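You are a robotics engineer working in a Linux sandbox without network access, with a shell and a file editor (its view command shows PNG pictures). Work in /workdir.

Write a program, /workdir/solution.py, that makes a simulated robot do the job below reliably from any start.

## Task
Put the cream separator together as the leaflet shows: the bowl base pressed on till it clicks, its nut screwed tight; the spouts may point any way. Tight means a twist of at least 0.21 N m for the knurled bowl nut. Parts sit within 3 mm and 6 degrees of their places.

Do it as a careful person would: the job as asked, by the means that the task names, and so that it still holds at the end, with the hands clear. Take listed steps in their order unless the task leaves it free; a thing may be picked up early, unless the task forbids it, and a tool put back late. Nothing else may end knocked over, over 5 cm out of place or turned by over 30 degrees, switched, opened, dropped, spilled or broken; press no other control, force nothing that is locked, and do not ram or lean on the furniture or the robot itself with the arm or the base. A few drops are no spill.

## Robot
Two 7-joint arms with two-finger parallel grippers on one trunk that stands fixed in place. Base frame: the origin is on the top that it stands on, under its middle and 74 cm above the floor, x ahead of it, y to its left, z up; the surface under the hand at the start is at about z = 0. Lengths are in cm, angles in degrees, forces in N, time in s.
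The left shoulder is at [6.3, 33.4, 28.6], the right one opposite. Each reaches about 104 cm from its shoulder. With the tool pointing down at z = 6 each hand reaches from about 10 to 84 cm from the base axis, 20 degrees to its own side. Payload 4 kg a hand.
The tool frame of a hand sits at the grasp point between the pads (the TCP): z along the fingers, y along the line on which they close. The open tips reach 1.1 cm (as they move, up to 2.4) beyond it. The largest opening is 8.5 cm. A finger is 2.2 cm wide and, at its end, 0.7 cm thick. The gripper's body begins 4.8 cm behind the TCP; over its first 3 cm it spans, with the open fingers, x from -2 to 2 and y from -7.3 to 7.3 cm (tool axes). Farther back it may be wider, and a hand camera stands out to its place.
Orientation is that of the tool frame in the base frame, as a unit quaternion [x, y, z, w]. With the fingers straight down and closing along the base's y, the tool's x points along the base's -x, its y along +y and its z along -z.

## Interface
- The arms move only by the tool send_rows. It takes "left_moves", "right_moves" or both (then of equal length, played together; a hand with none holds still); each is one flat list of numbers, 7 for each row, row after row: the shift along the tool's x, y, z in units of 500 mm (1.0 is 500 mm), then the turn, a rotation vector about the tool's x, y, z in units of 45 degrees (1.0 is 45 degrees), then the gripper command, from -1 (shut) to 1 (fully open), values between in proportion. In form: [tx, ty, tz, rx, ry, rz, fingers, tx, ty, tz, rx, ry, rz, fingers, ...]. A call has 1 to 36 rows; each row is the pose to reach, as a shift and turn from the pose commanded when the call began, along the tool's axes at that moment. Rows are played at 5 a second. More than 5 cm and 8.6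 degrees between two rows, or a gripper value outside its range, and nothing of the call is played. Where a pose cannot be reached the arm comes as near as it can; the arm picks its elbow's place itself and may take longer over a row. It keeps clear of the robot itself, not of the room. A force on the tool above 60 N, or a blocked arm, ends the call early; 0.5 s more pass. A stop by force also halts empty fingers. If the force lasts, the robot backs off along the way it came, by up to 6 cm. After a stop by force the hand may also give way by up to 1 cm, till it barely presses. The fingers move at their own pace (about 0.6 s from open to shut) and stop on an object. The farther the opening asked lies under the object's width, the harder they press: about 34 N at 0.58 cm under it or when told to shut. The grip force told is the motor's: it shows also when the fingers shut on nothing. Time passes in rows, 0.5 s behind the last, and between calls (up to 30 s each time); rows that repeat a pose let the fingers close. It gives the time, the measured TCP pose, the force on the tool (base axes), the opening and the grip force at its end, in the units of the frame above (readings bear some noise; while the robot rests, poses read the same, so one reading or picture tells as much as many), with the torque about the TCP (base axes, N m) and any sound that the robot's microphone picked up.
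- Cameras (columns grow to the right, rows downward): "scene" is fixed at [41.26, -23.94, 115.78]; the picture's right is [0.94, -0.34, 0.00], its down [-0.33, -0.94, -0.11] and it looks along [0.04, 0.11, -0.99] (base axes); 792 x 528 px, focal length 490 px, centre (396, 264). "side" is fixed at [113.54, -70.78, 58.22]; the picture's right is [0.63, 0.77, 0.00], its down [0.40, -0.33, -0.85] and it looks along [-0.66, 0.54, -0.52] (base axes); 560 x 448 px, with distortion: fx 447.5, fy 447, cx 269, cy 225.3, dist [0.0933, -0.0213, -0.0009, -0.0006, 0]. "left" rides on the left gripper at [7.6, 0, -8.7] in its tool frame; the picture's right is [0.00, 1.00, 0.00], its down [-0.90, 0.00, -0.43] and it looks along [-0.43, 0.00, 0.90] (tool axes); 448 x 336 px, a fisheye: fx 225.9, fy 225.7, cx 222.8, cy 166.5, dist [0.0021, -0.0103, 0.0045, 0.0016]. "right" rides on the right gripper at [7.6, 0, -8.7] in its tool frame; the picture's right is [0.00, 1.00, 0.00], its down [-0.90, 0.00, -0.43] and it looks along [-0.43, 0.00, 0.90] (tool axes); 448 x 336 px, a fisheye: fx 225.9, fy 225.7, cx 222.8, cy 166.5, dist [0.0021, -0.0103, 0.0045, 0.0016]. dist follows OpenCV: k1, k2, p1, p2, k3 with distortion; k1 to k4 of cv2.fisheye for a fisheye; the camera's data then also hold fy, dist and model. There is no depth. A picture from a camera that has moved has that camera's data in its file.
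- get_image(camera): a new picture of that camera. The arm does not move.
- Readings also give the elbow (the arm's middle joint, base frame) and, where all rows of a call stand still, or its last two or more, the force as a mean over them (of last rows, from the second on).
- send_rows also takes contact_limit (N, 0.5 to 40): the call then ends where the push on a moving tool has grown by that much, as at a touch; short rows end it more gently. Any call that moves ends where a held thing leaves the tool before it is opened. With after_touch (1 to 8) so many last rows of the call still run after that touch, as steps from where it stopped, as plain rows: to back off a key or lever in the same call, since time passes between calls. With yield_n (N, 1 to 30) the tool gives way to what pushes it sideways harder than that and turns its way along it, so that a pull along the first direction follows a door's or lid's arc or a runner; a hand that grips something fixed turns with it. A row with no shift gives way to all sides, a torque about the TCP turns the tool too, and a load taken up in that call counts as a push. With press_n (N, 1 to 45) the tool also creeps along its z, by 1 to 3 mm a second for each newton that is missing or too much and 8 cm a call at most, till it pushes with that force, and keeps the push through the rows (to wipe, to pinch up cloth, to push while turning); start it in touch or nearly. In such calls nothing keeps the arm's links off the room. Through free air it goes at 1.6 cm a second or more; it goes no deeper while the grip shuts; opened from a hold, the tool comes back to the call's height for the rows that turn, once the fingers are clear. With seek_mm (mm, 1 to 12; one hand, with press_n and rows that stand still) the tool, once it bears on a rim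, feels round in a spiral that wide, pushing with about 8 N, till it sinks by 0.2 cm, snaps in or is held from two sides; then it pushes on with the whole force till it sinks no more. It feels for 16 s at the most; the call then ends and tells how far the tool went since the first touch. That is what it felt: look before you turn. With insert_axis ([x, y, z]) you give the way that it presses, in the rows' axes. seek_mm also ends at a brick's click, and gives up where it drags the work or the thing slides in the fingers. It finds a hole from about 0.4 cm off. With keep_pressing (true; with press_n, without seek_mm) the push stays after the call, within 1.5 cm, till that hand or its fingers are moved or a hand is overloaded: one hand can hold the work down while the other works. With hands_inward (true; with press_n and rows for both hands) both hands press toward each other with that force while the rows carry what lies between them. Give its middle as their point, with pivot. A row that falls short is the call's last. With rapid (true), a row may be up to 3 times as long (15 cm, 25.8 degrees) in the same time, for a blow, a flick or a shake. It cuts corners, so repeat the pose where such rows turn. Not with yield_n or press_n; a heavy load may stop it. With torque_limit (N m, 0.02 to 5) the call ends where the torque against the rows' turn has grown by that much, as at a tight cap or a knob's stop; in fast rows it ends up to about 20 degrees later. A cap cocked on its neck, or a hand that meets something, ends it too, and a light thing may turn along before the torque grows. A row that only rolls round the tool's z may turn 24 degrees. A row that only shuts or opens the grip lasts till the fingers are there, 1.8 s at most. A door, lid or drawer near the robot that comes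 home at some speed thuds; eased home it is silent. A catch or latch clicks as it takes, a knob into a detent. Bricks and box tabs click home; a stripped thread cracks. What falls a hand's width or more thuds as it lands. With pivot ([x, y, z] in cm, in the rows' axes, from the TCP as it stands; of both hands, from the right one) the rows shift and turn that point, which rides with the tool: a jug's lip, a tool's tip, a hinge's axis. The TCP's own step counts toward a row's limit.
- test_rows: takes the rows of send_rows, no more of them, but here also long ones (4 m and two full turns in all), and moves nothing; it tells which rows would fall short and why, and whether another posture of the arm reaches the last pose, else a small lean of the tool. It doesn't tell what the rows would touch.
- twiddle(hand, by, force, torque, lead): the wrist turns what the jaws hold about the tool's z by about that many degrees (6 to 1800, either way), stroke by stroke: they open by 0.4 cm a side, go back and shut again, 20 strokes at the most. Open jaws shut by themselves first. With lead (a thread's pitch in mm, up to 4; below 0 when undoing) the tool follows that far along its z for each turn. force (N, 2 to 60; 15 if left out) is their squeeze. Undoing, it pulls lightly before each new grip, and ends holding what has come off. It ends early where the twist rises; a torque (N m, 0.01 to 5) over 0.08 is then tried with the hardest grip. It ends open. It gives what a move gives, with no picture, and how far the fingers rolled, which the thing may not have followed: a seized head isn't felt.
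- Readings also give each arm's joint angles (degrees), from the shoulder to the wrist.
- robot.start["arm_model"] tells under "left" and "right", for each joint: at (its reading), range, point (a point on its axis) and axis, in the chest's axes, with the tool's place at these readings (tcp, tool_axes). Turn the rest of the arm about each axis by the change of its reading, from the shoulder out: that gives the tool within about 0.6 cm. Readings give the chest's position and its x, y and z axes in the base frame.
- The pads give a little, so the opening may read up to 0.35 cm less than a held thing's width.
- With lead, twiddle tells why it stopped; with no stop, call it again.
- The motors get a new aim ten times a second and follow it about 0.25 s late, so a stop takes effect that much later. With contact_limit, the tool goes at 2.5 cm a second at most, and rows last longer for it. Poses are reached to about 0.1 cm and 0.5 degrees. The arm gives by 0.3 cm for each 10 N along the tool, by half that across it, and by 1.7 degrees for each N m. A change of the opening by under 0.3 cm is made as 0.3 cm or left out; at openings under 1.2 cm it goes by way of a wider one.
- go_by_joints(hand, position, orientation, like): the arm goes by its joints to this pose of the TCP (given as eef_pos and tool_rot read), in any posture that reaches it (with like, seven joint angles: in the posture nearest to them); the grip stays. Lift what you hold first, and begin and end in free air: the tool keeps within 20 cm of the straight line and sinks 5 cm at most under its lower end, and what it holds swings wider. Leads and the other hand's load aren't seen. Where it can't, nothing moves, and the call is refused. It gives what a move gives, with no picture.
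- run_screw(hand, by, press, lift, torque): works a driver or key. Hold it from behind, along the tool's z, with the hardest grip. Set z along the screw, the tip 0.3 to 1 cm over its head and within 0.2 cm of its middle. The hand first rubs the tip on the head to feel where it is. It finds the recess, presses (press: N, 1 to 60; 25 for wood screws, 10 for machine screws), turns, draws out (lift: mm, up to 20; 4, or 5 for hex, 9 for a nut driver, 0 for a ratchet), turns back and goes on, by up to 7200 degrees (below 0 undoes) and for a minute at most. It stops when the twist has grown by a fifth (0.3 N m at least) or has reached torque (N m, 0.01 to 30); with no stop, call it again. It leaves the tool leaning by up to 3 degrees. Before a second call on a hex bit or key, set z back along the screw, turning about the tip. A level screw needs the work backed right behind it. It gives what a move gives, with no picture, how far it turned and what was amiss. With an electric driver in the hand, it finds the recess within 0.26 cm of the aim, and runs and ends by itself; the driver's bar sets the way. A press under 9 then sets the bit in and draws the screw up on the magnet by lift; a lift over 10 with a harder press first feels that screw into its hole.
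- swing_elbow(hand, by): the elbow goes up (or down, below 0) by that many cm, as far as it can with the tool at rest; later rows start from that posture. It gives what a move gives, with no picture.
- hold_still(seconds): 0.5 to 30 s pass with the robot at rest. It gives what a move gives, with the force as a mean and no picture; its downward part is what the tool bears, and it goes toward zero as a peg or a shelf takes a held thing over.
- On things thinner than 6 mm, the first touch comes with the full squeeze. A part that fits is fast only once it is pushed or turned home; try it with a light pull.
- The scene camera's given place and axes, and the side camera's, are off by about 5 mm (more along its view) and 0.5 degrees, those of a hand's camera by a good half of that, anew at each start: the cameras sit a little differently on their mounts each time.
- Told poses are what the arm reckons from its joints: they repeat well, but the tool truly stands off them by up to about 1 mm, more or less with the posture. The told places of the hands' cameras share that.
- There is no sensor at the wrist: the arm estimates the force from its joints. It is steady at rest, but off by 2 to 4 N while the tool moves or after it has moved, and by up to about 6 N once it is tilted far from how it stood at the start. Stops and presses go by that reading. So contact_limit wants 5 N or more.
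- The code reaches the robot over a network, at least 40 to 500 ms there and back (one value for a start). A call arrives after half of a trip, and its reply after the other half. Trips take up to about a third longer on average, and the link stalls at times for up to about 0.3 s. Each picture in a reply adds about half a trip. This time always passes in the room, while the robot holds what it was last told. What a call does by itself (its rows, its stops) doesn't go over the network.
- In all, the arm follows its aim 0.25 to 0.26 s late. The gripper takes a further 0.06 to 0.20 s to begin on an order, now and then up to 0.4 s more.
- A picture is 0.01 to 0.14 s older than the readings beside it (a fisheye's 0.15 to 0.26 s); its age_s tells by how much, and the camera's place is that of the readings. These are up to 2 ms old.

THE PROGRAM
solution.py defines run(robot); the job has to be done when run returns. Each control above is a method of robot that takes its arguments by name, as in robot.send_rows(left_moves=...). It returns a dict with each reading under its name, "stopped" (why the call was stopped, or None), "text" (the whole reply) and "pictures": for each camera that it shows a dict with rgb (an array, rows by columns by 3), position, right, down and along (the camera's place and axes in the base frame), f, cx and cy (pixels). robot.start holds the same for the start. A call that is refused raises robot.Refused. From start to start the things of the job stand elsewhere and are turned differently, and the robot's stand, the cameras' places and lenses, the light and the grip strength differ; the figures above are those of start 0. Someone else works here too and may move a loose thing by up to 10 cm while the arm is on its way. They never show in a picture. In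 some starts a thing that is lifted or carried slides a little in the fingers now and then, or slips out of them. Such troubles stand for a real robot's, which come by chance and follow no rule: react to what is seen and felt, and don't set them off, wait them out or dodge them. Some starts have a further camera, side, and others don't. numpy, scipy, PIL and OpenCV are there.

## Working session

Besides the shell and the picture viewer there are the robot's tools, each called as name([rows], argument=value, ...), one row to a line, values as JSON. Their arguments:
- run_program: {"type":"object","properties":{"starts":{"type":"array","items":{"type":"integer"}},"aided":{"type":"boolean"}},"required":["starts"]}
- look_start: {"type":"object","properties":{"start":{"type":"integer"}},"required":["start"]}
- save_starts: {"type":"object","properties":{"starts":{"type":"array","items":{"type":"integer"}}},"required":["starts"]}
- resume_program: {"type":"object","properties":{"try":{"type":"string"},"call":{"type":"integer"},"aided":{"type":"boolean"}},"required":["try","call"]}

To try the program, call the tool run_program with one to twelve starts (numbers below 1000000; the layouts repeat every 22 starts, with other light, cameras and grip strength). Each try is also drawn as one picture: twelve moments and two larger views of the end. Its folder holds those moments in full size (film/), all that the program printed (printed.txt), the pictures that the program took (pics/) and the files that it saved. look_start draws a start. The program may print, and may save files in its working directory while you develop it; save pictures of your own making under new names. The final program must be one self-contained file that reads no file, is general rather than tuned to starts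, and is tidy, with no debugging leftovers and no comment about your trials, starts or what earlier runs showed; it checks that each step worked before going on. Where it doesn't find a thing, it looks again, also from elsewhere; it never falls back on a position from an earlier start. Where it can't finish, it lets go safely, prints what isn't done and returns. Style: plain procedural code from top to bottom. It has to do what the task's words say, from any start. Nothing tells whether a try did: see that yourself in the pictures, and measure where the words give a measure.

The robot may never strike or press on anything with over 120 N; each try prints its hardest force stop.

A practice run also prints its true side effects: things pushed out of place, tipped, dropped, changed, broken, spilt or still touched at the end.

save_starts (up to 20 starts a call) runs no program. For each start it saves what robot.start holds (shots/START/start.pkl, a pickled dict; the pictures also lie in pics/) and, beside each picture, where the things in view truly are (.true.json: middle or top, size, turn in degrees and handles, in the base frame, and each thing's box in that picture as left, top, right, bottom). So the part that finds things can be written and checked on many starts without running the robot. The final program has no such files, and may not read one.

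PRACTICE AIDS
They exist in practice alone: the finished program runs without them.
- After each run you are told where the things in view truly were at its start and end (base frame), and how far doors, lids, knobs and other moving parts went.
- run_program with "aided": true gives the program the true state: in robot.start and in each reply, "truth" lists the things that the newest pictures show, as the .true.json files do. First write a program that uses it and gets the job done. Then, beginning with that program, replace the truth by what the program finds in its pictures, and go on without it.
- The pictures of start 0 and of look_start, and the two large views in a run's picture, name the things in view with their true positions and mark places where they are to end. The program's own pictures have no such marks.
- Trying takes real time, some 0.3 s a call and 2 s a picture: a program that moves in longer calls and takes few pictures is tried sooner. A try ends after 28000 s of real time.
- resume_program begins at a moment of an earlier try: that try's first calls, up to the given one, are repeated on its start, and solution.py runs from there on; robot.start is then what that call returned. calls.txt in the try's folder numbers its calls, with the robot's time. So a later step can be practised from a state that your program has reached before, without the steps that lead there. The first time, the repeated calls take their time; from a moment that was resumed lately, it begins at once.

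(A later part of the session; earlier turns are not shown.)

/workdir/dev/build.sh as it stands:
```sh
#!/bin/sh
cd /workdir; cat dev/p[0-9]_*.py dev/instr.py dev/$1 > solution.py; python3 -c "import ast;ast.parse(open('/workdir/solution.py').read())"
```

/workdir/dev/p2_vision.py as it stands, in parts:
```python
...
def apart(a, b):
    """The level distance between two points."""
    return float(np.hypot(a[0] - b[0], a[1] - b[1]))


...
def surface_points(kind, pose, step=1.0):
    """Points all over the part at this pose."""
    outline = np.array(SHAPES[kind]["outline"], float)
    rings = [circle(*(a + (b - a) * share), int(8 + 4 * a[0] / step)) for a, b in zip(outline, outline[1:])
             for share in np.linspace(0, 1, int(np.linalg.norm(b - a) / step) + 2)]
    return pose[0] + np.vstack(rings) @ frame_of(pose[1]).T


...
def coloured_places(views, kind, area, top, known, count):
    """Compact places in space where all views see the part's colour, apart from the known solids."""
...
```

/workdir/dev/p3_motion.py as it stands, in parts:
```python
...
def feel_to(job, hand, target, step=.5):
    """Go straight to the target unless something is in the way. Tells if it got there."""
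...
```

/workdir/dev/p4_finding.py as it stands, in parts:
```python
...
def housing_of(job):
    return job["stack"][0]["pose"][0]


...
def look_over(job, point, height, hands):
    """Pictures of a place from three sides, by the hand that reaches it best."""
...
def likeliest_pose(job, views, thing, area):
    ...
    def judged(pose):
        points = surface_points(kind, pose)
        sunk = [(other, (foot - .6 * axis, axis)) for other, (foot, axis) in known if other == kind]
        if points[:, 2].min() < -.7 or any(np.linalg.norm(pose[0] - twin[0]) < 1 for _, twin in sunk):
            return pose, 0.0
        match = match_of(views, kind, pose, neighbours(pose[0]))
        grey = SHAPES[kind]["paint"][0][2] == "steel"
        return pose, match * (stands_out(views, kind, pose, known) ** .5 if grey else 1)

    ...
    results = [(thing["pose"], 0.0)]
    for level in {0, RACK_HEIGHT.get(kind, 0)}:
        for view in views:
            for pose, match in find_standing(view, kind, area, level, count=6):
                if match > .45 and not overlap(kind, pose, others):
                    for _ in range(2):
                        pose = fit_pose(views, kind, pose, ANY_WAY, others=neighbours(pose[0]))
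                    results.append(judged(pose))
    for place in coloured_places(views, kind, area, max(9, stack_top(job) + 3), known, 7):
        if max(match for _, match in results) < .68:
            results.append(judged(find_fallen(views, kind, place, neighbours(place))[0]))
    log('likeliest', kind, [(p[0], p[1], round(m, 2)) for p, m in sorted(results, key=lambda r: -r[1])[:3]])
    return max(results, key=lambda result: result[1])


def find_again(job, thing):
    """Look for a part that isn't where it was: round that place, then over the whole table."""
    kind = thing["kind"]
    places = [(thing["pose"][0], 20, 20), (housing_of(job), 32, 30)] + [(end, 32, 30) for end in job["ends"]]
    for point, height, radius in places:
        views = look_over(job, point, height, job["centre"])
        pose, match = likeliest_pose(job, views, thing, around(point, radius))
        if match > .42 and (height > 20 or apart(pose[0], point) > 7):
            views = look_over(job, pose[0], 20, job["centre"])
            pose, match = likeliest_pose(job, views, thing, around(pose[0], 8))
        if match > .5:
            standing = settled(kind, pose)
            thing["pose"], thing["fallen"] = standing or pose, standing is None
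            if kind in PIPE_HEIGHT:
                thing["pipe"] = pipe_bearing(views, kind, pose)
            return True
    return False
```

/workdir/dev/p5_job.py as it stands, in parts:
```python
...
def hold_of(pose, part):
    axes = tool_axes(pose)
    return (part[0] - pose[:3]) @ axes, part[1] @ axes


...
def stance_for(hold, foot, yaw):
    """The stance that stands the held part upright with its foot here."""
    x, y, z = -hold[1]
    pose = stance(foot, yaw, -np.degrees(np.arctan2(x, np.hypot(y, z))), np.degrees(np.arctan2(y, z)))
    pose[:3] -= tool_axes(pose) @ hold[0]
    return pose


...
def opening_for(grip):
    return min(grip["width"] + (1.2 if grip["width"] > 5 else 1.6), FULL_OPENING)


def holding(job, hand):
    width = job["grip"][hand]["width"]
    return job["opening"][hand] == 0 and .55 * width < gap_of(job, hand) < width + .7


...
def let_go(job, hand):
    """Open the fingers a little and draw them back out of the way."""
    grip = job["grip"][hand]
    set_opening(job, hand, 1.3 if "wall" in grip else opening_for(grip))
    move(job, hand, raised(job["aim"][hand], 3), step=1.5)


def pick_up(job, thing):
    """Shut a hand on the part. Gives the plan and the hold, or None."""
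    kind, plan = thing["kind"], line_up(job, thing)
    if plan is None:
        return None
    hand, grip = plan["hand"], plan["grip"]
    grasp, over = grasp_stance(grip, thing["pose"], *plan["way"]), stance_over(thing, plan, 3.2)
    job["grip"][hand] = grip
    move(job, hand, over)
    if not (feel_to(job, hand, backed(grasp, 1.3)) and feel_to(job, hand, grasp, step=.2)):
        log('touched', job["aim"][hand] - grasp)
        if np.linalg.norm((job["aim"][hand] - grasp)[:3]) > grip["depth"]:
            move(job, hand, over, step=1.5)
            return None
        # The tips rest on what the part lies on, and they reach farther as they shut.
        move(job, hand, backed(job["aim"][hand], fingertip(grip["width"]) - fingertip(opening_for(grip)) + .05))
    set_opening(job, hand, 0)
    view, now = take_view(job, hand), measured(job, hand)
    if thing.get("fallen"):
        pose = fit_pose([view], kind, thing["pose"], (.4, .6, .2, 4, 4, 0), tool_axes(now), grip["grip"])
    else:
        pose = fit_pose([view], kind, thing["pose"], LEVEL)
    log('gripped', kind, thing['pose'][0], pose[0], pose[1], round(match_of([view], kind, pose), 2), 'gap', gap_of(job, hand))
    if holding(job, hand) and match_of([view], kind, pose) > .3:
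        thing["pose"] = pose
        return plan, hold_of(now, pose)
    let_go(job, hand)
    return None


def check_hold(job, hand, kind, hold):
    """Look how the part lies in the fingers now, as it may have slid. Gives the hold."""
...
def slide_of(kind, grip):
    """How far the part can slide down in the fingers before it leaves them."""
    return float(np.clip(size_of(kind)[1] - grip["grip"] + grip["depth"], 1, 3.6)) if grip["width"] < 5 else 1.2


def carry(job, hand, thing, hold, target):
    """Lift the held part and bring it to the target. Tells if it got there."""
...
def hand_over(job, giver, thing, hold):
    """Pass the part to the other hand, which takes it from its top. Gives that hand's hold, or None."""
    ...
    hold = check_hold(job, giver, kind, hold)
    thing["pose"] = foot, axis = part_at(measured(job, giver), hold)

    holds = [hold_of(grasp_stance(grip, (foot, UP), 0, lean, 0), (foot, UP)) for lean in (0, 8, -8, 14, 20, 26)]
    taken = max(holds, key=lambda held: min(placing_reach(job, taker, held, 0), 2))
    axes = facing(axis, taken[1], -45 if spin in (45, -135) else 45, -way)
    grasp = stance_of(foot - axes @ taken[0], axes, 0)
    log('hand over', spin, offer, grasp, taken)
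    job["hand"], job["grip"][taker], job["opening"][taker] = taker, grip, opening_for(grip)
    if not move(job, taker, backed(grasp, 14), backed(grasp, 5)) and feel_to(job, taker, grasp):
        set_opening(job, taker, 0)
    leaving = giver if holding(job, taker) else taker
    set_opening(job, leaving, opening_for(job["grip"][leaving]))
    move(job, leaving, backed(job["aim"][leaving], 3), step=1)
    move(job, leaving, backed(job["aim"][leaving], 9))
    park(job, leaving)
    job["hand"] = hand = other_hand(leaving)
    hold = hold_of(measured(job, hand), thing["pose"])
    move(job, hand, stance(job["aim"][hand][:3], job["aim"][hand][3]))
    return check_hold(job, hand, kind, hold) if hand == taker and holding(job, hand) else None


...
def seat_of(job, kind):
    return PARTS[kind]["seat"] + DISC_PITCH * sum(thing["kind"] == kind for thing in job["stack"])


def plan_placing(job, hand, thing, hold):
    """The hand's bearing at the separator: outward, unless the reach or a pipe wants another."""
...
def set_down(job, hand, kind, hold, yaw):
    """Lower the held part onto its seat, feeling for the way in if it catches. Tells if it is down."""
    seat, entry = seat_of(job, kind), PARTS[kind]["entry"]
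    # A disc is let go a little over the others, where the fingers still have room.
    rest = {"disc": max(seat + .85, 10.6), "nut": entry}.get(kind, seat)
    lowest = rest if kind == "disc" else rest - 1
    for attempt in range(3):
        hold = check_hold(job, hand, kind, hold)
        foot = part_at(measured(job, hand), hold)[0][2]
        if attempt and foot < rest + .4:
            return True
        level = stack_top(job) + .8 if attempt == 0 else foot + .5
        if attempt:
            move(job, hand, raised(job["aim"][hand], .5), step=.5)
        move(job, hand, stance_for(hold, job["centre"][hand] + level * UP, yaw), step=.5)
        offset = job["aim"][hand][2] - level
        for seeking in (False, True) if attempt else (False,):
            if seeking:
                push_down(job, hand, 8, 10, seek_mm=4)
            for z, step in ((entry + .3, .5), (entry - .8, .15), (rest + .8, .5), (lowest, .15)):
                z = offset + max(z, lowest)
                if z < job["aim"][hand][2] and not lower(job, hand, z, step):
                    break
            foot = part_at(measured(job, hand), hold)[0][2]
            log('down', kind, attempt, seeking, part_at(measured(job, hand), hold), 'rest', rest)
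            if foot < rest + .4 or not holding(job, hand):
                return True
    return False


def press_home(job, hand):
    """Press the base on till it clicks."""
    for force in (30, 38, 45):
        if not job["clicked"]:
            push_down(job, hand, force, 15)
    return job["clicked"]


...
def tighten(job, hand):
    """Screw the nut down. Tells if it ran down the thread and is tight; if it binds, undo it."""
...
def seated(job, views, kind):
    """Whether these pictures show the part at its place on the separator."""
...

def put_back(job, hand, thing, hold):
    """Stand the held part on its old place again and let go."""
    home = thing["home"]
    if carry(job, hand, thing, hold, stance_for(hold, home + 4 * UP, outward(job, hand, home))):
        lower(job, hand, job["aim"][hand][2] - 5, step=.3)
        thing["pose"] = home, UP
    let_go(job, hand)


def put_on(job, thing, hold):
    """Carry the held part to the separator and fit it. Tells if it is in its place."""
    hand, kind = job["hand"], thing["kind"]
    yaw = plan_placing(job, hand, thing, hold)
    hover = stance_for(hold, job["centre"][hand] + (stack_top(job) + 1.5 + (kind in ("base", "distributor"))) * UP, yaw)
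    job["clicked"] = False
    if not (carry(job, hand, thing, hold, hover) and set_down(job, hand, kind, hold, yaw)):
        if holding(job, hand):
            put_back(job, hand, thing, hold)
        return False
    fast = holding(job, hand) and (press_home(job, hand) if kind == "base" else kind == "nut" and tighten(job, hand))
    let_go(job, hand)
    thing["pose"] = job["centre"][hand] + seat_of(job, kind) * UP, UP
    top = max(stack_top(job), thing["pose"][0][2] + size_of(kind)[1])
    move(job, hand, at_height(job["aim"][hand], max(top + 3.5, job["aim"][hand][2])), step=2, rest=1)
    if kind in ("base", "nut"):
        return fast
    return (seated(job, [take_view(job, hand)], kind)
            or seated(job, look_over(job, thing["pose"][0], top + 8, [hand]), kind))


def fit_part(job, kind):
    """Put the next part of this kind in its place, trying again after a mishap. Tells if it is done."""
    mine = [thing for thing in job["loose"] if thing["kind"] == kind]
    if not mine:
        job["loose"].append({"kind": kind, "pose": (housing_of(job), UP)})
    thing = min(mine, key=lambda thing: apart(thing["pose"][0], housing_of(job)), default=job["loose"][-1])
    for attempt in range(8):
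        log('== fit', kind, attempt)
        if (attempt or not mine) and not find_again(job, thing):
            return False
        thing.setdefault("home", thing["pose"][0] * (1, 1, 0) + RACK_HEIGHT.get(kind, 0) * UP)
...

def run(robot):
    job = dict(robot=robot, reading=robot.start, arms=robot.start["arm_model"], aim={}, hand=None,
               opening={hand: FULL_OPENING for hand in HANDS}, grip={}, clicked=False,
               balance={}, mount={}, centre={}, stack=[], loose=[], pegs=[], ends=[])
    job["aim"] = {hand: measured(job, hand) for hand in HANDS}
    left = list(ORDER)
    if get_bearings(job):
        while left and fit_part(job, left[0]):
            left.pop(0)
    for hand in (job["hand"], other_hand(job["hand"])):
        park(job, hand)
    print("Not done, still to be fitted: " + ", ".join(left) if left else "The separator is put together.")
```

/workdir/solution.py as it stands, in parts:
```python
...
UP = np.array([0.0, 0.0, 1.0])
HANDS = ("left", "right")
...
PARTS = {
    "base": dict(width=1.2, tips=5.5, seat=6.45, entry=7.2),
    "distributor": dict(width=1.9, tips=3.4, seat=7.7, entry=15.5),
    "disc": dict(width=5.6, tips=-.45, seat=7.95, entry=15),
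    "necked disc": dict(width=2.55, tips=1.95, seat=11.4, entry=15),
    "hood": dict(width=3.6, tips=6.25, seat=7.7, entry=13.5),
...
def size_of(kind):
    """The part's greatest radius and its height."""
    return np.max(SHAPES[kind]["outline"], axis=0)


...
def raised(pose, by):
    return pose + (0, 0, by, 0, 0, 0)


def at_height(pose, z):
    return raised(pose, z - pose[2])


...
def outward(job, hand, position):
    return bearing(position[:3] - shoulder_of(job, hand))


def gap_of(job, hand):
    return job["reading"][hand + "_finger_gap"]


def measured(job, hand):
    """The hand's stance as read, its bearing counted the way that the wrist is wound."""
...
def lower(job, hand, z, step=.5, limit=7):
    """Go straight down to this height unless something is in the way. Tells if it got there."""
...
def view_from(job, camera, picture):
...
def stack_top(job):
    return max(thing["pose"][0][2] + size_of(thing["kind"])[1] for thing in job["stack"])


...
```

```bash
cd /workdir; python3 - <<'E'
s=open('/workdir/dev/p5_job.py').read()
a=s.index('def put_back'); b=s.index('def run(robot)')
s=s[:a]+'''def put_back(job, hand, thing, hold):
    """Set the held part down where it was taken from and let go."""
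    if carry(job, hand, thing, hold, raised(thing["back"], 4)):
        lower(job, hand, thing["back"][2] - 1, step=.3)
    let_go(job, hand)


def put_on(job, thing, hold):
    """Carry the held part to the separator and fit it. Tells if it is in its place."""
    hand, kind = job["hand"], thing["kind"]
    centre, yaw = job["centre"][hand], plan_placing(job, hand, thing, hold)
    hover = stance_for(hold, centre + (stack_top(job) + 1 + slide_of(kind, job["grip"][hand])) * UP, yaw)
    job["clicked"] = False
    down = carry(job, hand, thing, hold, hover) and set_down(job, hand, kind, hold, yaw)
    if holding(job, hand) and not down:
        put_back(job, hand, thing, hold)
    if apart(thing["pose"][0], centre) > 6:
        return False
    fast = holding(job, hand) and (press_home(job, hand) if kind == "base" else kind == "nut" and tighten(job, hand))
    let_go(job, hand)
    thing["pose"] = centre + seat_of(job, kind) * UP, UP
    top = max(stack_top(job), thing["pose"][0][2] + size_of(kind)[1])
    move(job, hand, at_height(job["aim"][hand], max(top + 3.5, job["aim"][hand][2])), step=2, rest=1)
    if kind in ("base", "nut"):
        return fast
    return (seated(job, [take_view(job, hand)], kind)
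            or seated(job, look_over(job, centre, top + 8, [hand]), kind))


def try_fitting(job, thing):
    """Take the part, turn it over if need be, and put it on. Tells if it is in its place."""
    taken = pick_up(job, thing)
    if taken is None:
        return False
    plan, hold = taken
    passed = hand_over(job, plan["hand"], thing, hold) if plan["passing"] else hold
    if passed is None and holding(job, plan["hand"]):
        put_back(job, plan["hand"], thing, hold)
    return passed is not None and put_on(job, thing, passed)


def fit_part(job, kind):
    """Put the next part of this kind in its place, trying again after a mishap. Tells if it is done."""
    mine = [thing for thing in job["loose"] if thing["kind"] == kind]
    if not mine:
        job["loose"].append({"kind": kind, "pose": (housing_of(job), UP)})
    thing = min(mine, key=lambda thing: apart(thing["pose"][0], housing_of(job)), default=job["loose"][-1])
    for attempt in range(8):
        log('== fit', kind, attempt)
        if (attempt or not mine) and not find_again(job, thing):
            break
        if try_fitting(job, thing):
            job["loose"] = [other for other in job["loose"] if other is not thing]
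            job["stack"].append(thing)
            return True
    return False


'''+s[b:]
s=s.replace('aim={}, hand=None,','aim={}, hand="right",')
s=s.replace('''        thing["pose"] = pose
        return plan, hold_of(now, pose)''','''        thing["pose"], thing["back"] = pose, now
        return plan, hold_of(now, pose)''')
s=s.replace('''    job["hand"], job["grip"][taker], job["opening"][taker] = taker, grip, opening_for(grip)''','''    job["hand"], job["grip"][taker], job["opening"][taker] = taker, grip, opening_for(grip)''')
s=s.replace('''    return check_hold(job, hand, kind, hold) if hand == taker and holding(job, hand) else None''','''    if hand == giver or not holding(job, hand):
        return None
    place = thing["back"][:3] * (1, 1, 0)
    thing["back"] = stance_for(hold, place, outward(job, hand, place))
    return check_hold(job, hand, kind, hold)''')
s=s.replace('''{"disc": max(seat + .85, 10.6), "nut": entry}''','''{"base": seat + .2, "disc": max(seat + .85, 10.6), "nut": entry}''')
s=s.replace('''        move(job, hand, stance_for(hold, job["centre"][hand] + level * UP, yaw), step=.5)
        offset = job["aim"][hand][2] - level
''','''        over = stance_for(hold, job["centre"][hand] + level * UP, yaw)
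        feel_to(job, hand, over)
        offset = over[2] - level
''')
open('/workdir/dev/p5_job.py','w').write(s)

s=open('/workdir/dev/p4_finding.py').read()
s=s.replace('''        points = surface_points(kind, pose)
        sunk = [(other, (foot - .6 * axis, axis)) for other, (foot, axis) in known if other == kind]
        if points[:, 2].min() < -.7 or any(np.linalg.norm(pose[0] - twin[0]) < 1 for _, twin in sunk):
            return pose, 0.0
''','''        twin = any(other == kind and np.linalg.norm(pose[0] - foot) < 1 for other, (foot, _) in known)
        if twin or surface_points(kind, pose)[:, 2].min() < -.7:
            return pose, 0.0
''')
s=s.replace('''    for place in coloured_places(views, kind, area, max(9, stack_top(job) + 3), known, 7):
''','''    places = list(coloured_places(views, kind, area, max(9, stack_top(job) + 3), known, 7))
    if apart(thing["pose"][0], housing_of(job)) < 8:
        heights = np.arange(stack_top(job), PARTS[kind]["seat"] - 2, -2.5) + size_of(kind)[1] * .45
        places[2:2] = [housing_of(job) + height * UP for height in heights]
    for place in places:
''')
s=s.replace('''            thing["pose"], thing["fallen"] = standing or pose, standing is None
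''','''            thing.update(pose=standing or pose, fallen=standing is None, views=views)
''')
open('/workdir/dev/p4_finding.py','w').write(s)
E
cat > dev/instr.py <<'E'


import pickle, time, copy
np.set_printoptions(suppress=True, precision=2, linewidth=400)
LOG = open("log.txt", "a")
def log(*a): print(*a, file=LOG, flush=True)
DEV = dict(n=0, tag='cal')
_note = note
def note(job, r):
    DEV['n']+=1
    s=_note(job, r)
    h=DEV.get('mover') or job['hand']
    extra=[l for l in r['text'].split('\n') if not l.startswith(('left_','right_','time_s','chest','left joints','right joints','truth'))]
    extra=[e.replace("the force on the tool changed by as much as was asked; the commanded pose now lies on the row's line, as far along as the tool got",'touch') for e in extra]
    log('  #%d t=%.1f %s'%(DEV['n'],r['time_s'],h[0]), measured(job,h),'F',r[h+'_force'],'T',r[h+'_wrist_torque'],'gap',r[h+'_finger_gap'],r[h+'_gripper_force'],'J',np.round(r[h+'_joint angles']).astype(int),extra or '')
    return s
_move = move
def move(job, hand, *a, **k):
    DEV['mover']=hand
    s=_move(job, hand, *a, **k)
    if s=='fell short': log('  SHORT', hand, a[-1] if a else '')
    return s
def slim(things): return [{k:v for k,v in t.items() if k!='views'} for t in things]
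def take_view(job, camera):
    r = job["robot"].get_image(camera=camera); DEV['n']+=1
    v = view_from(job, camera, r["pictures"][camera]); DEV['truth']=r.get('truth')
    pickle.dump(dict(pic=r['pictures'][camera],tool=v['tool'],gap=gap_of(job,camera) if camera in HANDS else None,balance=job['balance'][camera],mount=job['mount'].get(camera,np.zeros(6)),truth=r.get('truth'),stack=slim(job['stack']),loose=slim(job['loose']),centre=job['centre'],pegs=job['pegs']),open('v%03d_%s_%s.pkl'%(DEV['n'],camera,DEV['tag'].replace(' ','')),'wb'))
    if r.get('truth') and camera in HANDS and v['tool'] is not None and job['opening'][camera]<.1:
        t,R=v['tool']
        near=min(r['truth'],key=lambda x:np.linalg.norm(np.array(x['centre'])-t))
        log('   true in tool',near['name'],(np.array(near['centre'])-t)@R,'tilt',near['tilt'],near['centre'])
    return v
_fit_part = fit_part
def fit_part(job, kind):
    DEV['tag']=kind; DEV['job']=job
    return _fit_part(job, kind)
_run = run
def run(robot):
    try: _run(robot)
    except Exception:
        import traceback; log(traceback.format_exc()); print('CRASH')
    job = DEV.get('job')
    if job:
        DEV['tag']='end'; take_view(job,'scene')
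        log('END', [t['kind'] for t in job['stack']][-1], len(job['stack'])-1, 'cpu %.0f' % time.process_time())
E
echo "" > dev/e0.py; sh dev/build.sh e0.py; python3 -m pyflakes solution.py 2>&1 | head
```

```text
python3.13: No module named pyflakes
```

```bash
cd /workdir; ls; ls dev; wc -l dev/p*.py; cat dev/build.sh; cat dev/p1_head.py
```

```text
dev
old
pics
runs
shots
solution.py
start0
tmp
build.sh
cam.py
devlib.py
e0.py
e1.py
e2.py
e3.py
e4.py
fit0.py
geo.py
instr.py
lib0.py
p1_head.py
p2_vision.py
p3_motion.py
p4_finding.py
p5_job.py
rep_det.py
sift_cal.py
test_det.py
  151 dev/p1_head.py
  497 dev/p2_vision.py
  264 dev/p3_motion.py
  294 dev/p4_finding.py
  423 dev/p5_job.py
 1629 total
#!/bin/sh
cd /workdir; cat dev/p[0-9]_*.py dev/instr.py dev/$1 > solution.py; python3 -c "import ast;ast.parse(open('/workdir/solution.py').read())"
"""Assemble the cream separator in the leaflet's order. Lengths in cm, angles in degrees.

Every part is a solid of revolution. Its pose is a pair (foot, axis): the middle of its
underside and the unit vector along which it stands.
"""
import cv2
import numpy as np
from scipy import ndimage
from scipy.optimize import least_squares
from scipy.spatial.transform import Rotation

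UP = np.array([0.0, 0.0, 1.0])
HANDS = ("left", "right")

# outline: half the cross-section as (radius, height), anticlockwise; rings: the edges that show
# in a picture, the plainest from above first; under: those that show from below; paint:
# (radius, height, colour) on the surface, the main colour first.
SHAPES = {
    "housing": dict(
        outline=[(0, 0), (7.6, 0), (7.6, .6), (6.8, .6), (5.6, 5.6), (5.13, 5.6), (5.13, 6),
                 (.8, 6), (.8, 6.3), (.4, 6.3), (.4, 7.2), (0, 7.2)],
        rings=[(5.13, 5.97), (7.6, .6), (.8, 6.2)],
        paint=[(6.2, 3.1, "red"), (7.1, .6, "red"), (2.5, 6, "steel"), (4.5, 6, "steel")]),
    "base": dict(
        outline=[(0, 0), (3.8, 0), (3.8, 1.65), (3.53, 1.65), (3.53, 1.25), (.6, 1.25),
                 (.6, 10.1), (0, 10.2)],
        rings=[(3.83, 1.65), (3.11, 1.28), (3.53, 1.62), (.58, 1.15), (.55, 10.08)],
        under=[(3.8, 0)],
        paint=[(1.5, 1.25, "steel"), (2.5, 1.25, "steel"), (3.3, 1.28, "gasket"), (2.5, 0, "steel")]),
    "distributor": dict(
        outline=[(.68, 1.2), (2.3, 0), (2.6, 0), (2.6, .33), (1.15, 1.4), (.95, 1.4), (.95, 6),
                 (.68, 6)],
        rings=[(2.59, .33), (.68, 6.05), (.95, 5.97)],
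        under=[(2.6, 0), (.68, 1.2)],
        paint=[(1.6, 1.07, "brass"), (2.2, .63, "brass"), (.95, 3.5, "brass"), (1.5, .59, "brass"),
               (.2, 6, "dark")]),
    "disc": dict(
        outline=[(1.07, 1.6), (2.55, 0), (2.8, 0), (2.8, .32), (1.39, 1.72), (1.39, 1.93),
                 (1.07, 1.93)],
        rings=[(2.81, .32), (1.07, 1.93), (1.39, 1.93)],
        under=[(2.8, 0), (2.55, 0), (1.07, 1.6)],
        paint=[(1.8, 1.31, "steel"), (2.4, .72, "steel"), (1.6, 1.03, "steel"), (2.3, .27, "steel")]),
    "necked disc": dict(
        outline=[(1.03, 1.6), (2.55, 0), (2.8, 0), (2.8, .35), (1.28, 1.75), (1.28, 3.4),
                 (1.03, 3.4)],
        rings=[(2.8, .35), (1.02, 3.45), (1.3, 1.74), (1.26, 3.37)],
        under=[(2.8, 0), (2.55, 0), (1.03, 1.6)],
        paint=[(1.7, 1.36, "copper"), (2.4, .72, "copper"), (1.28, 2.6, "copper"),
               (1.8, .79, "copper")]),
    "hood": dict(
        outline=[(.71, 7.3), (1.5, 7.3), (1.5, 5.8), (3.1, 4.1), (3.1, 0), (3.4, 0), (3.4, 4.18),
                 (1.79, 6), (1.79, 7.8), (.71, 7.8)],
        rings=[(3.41, 4.18), (.72, 7.83), (1.79, 7.75), (1.79, 6), (3.4, .05)],
        under=[(3.4, 0), (3.1, 0)],
        paint=[(1.25, 7.8, "steel"), (2.4, 5.31, "steel"), (3, 4.63, "steel"), (3.1, 1, "steel"),
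               (.2, 7.8, "dark")]),
    "nut": dict(
        outline=[(.68, 0), (1.35, 0), (1.35, 1.2), (.68, 1.2)],
        rings=[(1.33, 1.16), (.69, 1.23), (1.36, .06)],
        under=[(1.33, .04), (.69, -.03), (1.36, 1.14)],
        paint=[(1.02, 1.2, "pale brass"), (1.35, .6, "pale brass"), (1.02, 0, "pale brass"),
               (.2, 1.2, "dark")]),
    "skim spout": dict(
        outline=[(5.2, 0), (5.6, 0), (5.6, 7.4), (5.2, 7.4), (5.2, 4.7), (4, 4.95), (4, 4.35),
                 (5.2, 4.2)],
        rings=[(5.62, 7.37), (5.18, 7.32), (4.03, 4.37), (5.6, .05)],
        paint=[(5.4, 7.4, "blue"), (4.6, 4.83, "blue"), (5.6, 3, "blue"), (5.2, 6, "blue")]),
    "cream spout": dict(
        outline=[(2.62, .8), (4.8, .6), (4.8, 0), (5.1, 0), (5.1, .55), (5.62, .55), (5.62, 4.8),
                 (5.2, 4.8), (5.2, 1.05), (2.62, 1.1)],
        rings=[(5.63, 4.75), (2.63, 1.1), (5.18, 4.7), (5.63, .55)],
        paint=[(3.2, 1.09, "yellow"), (4.4, 1.07, "yellow"), (5.2, 3, "yellow")]),
    "float chamber": dict(
        outline=[(.35, 0), (5.1, 0), (5.1, .55), (5.62, .55), (5.62, 3.4), (5.2, 3.4), (5.2, .82),
                 (2.92, .82), (2.92, 1.45), (2.6, 1.45), (2.6, .82), (.35, .82)],
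        rings=[(5.63, 3.35), (2.94, 1.45), (.37, .8), (5.18, 3.3), (5.63, .55)],
        paint=[(1.6, .82, "steel"), (4, .82, "steel"), (5.4, 3.4, "steel")]),
    "float": dict(
        outline=[(0, 0), (2.2, 0), (2.4, .25), (2.4, 1.15), (.68, 1.36), (.68, 2.3), (0, 2.3)],
        rings=[(2.41, 1.15), (.68, 2.28), (.68, 1.37), (2.39, .25)],
        under=[(2.39, .25), (2.41, 1.15)],
        paint=[(.3, 2.3, "red"), (1.2, 1.3, "red"), (2, 1.2, "red"), (1.2, 0, "red")]),
    "tank": dict(
        outline=[(.62, 0), (5.1, 0), (5.1, .55), (6, .55), (7.5, 3.4), (8.25, 7.1), (7.95, 7.1),
                 (7.2, 3.5), (5.7, .88), (1.2, .88), (1.2, 2), (.62, 2)],
        rings=[(8.25, 7.03), (1.21, 1.98), (.64, 1.98), (1.2, .88), (5.7, .88)],
        paint=[(3, .88, "steel"), (5, .88, "steel"), (7.55, 5.2, "steel"), (.92, 2, "pale brass")]),
    "tap plug": dict(
        outline=[(0, 0), (.5, 0), (.58, 1.3), (1.02, 1.35), (1.02, 1.65), (.58, 2), (.58, 5.3),
                 (1.07, 5.47), (1.07, 7.05), (.8, 7.33), (0, 7.33)],
        rings=[(1.09, 7.06), (1.06, 5.47), (.8, 7.36), (1.01, 1.66), (.58, 2)],
        paint=[(.58, 2.6, "pale brass"), (.58, 3.6, "pale brass"), (.8, 1.83, "pale brass"),
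               (.4, 7.33, "slate"), (1.07, 6.2, "slate")]),
    "pipe": dict(outline=[(0, 0), (1.5, 0), (1.5, 6.8), (0, 6.8)]),
    "peg": dict(outline=[(0, 0), (1.15, 0), (1.15, 4.2), (.9, 4.2), (.9, 5.1), (0, 5.1)]),
    "post": dict(outline=[(0, 0), (7, 0), (7, 39), (0, 39)]),
}
PIPE_HEIGHT = {"skim spout": 5.3, "cream spout": 2}
RACK_HEIGHT = {"disc": 2.62, "tap plug": 1.4}
BOARD_HEIGHT = 1.2

# Colours as stretches (from, to, width) in log(R/G), log(G/B), with grey at the origin.
WOOD = np.array([.115, .14])
COLOURS = {
    "steel": ((-.04, -.04), (.025, .04), .045),
    "slate": ((-.04, -.07), (.02, .02), .05),
    "brass": ((.14, .34), (.36, 1.3), .07),
    "pale brass": ((.11, .24), (.36, 1.2), .07),
    "yellow": ((.11, .33), (.2, 1.1), .07),
    "copper": ((.33, .26), (.85, 1), .11),
    "red": ((.35, .05), (1.4, .35), .13),
    "gasket": ((.17, .01), (.8, .15), .08),
    "blue": ((-.14, -.1), (-1.2, -.6), .1),
}

# width: what the jaws hold; grip: how far over the part's foot; depth: how far the fingertips
# go beyond that; wall: the radius at which a wide part is held by its wall; seat: the foot's
# height in the finished separator; entry: the foot's height where it first meets a close fit.
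PARTS = {
    "base": dict(width=1.2, grip=6.5, depth=1, seat=6.45, entry=7.2),
    "distributor": dict(width=1.9, grip=4.2, depth=1, seat=7.7, entry=15.5),
    "disc": dict(width=5.6, grip=.16, depth=1.05, seat=7.95, entry=15),
    "necked disc": dict(width=2.55, grip=2.7, depth=.8, seat=11.35, entry=15),
    "hood": dict(width=3.6, grip=7, depth=.75, seat=7.7, entry=13.5),
    "nut": dict(width=2.7, grip=.75, depth=.45, seat=15.5, entry=16.7),
    "skim spout": dict(width=.4, grip=6.4, depth=1, wall=5.4, seat=5.62, entry=8),
    "cream spout": dict(width=.4, grip=3.2, depth=1, wall=5.4, seat=12.42, entry=13.5),
    "float chamber": dict(width=.4, grip=2.2, depth=1, wall=5.4, seat=16.62, entry=17.3),
    "float": dict(width=1.35, grip=1.95, depth=.42, seat=17.5, entry=18.2),
    "tank": dict(width=2.4, grip=1.6, depth=.5, seat=19.42, entry=20.2),
    "tap plug": dict(width=2.15, grip=6.2, depth=1, seat=20.4, entry=21.6),
}
# Where the first hand holds a part that lies or is upside down, to pass it to the other.
PASSING_GRIPS = {
    "base": dict(width=7.6, grip=.8, depth=.8),
    "distributor": dict(width=5.2, grip=.16, depth=1),
    "disc": dict(width=5.6, grip=.16, depth=1.05),
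    "necked disc": dict(width=5.6, grip=.17, depth=1.05),
    "hood": dict(width=6.8, grip=1.5, depth=1.2),
    "float": dict(width=4.8, grip=.6, depth=.6),
    "tap plug": dict(width=1.16, grip=3.3, depth=.8),
}
DISCS, DISC_PITCH = 7, .5
ORDER = ["base", "distributor", *["disc"] * DISCS, "necked disc", "hood", "nut", "skim spout",
         "cream spout", "float chamber", "float", "tank", "tap plug"]
FULL_OPENING = 8.5
WHOLE_TABLE = (0, 95, -95, 95)
MEETING_POINT = np.array([46.0, 0.0, 42.0])

# How freely a fit may shift (cm) and turn (degrees) a pose, along and about three axes.
LEVEL, ANY_WAY = (1, 1, 0, 0, 0, 0), (1, 1, 1, 10, 10, 10)
```

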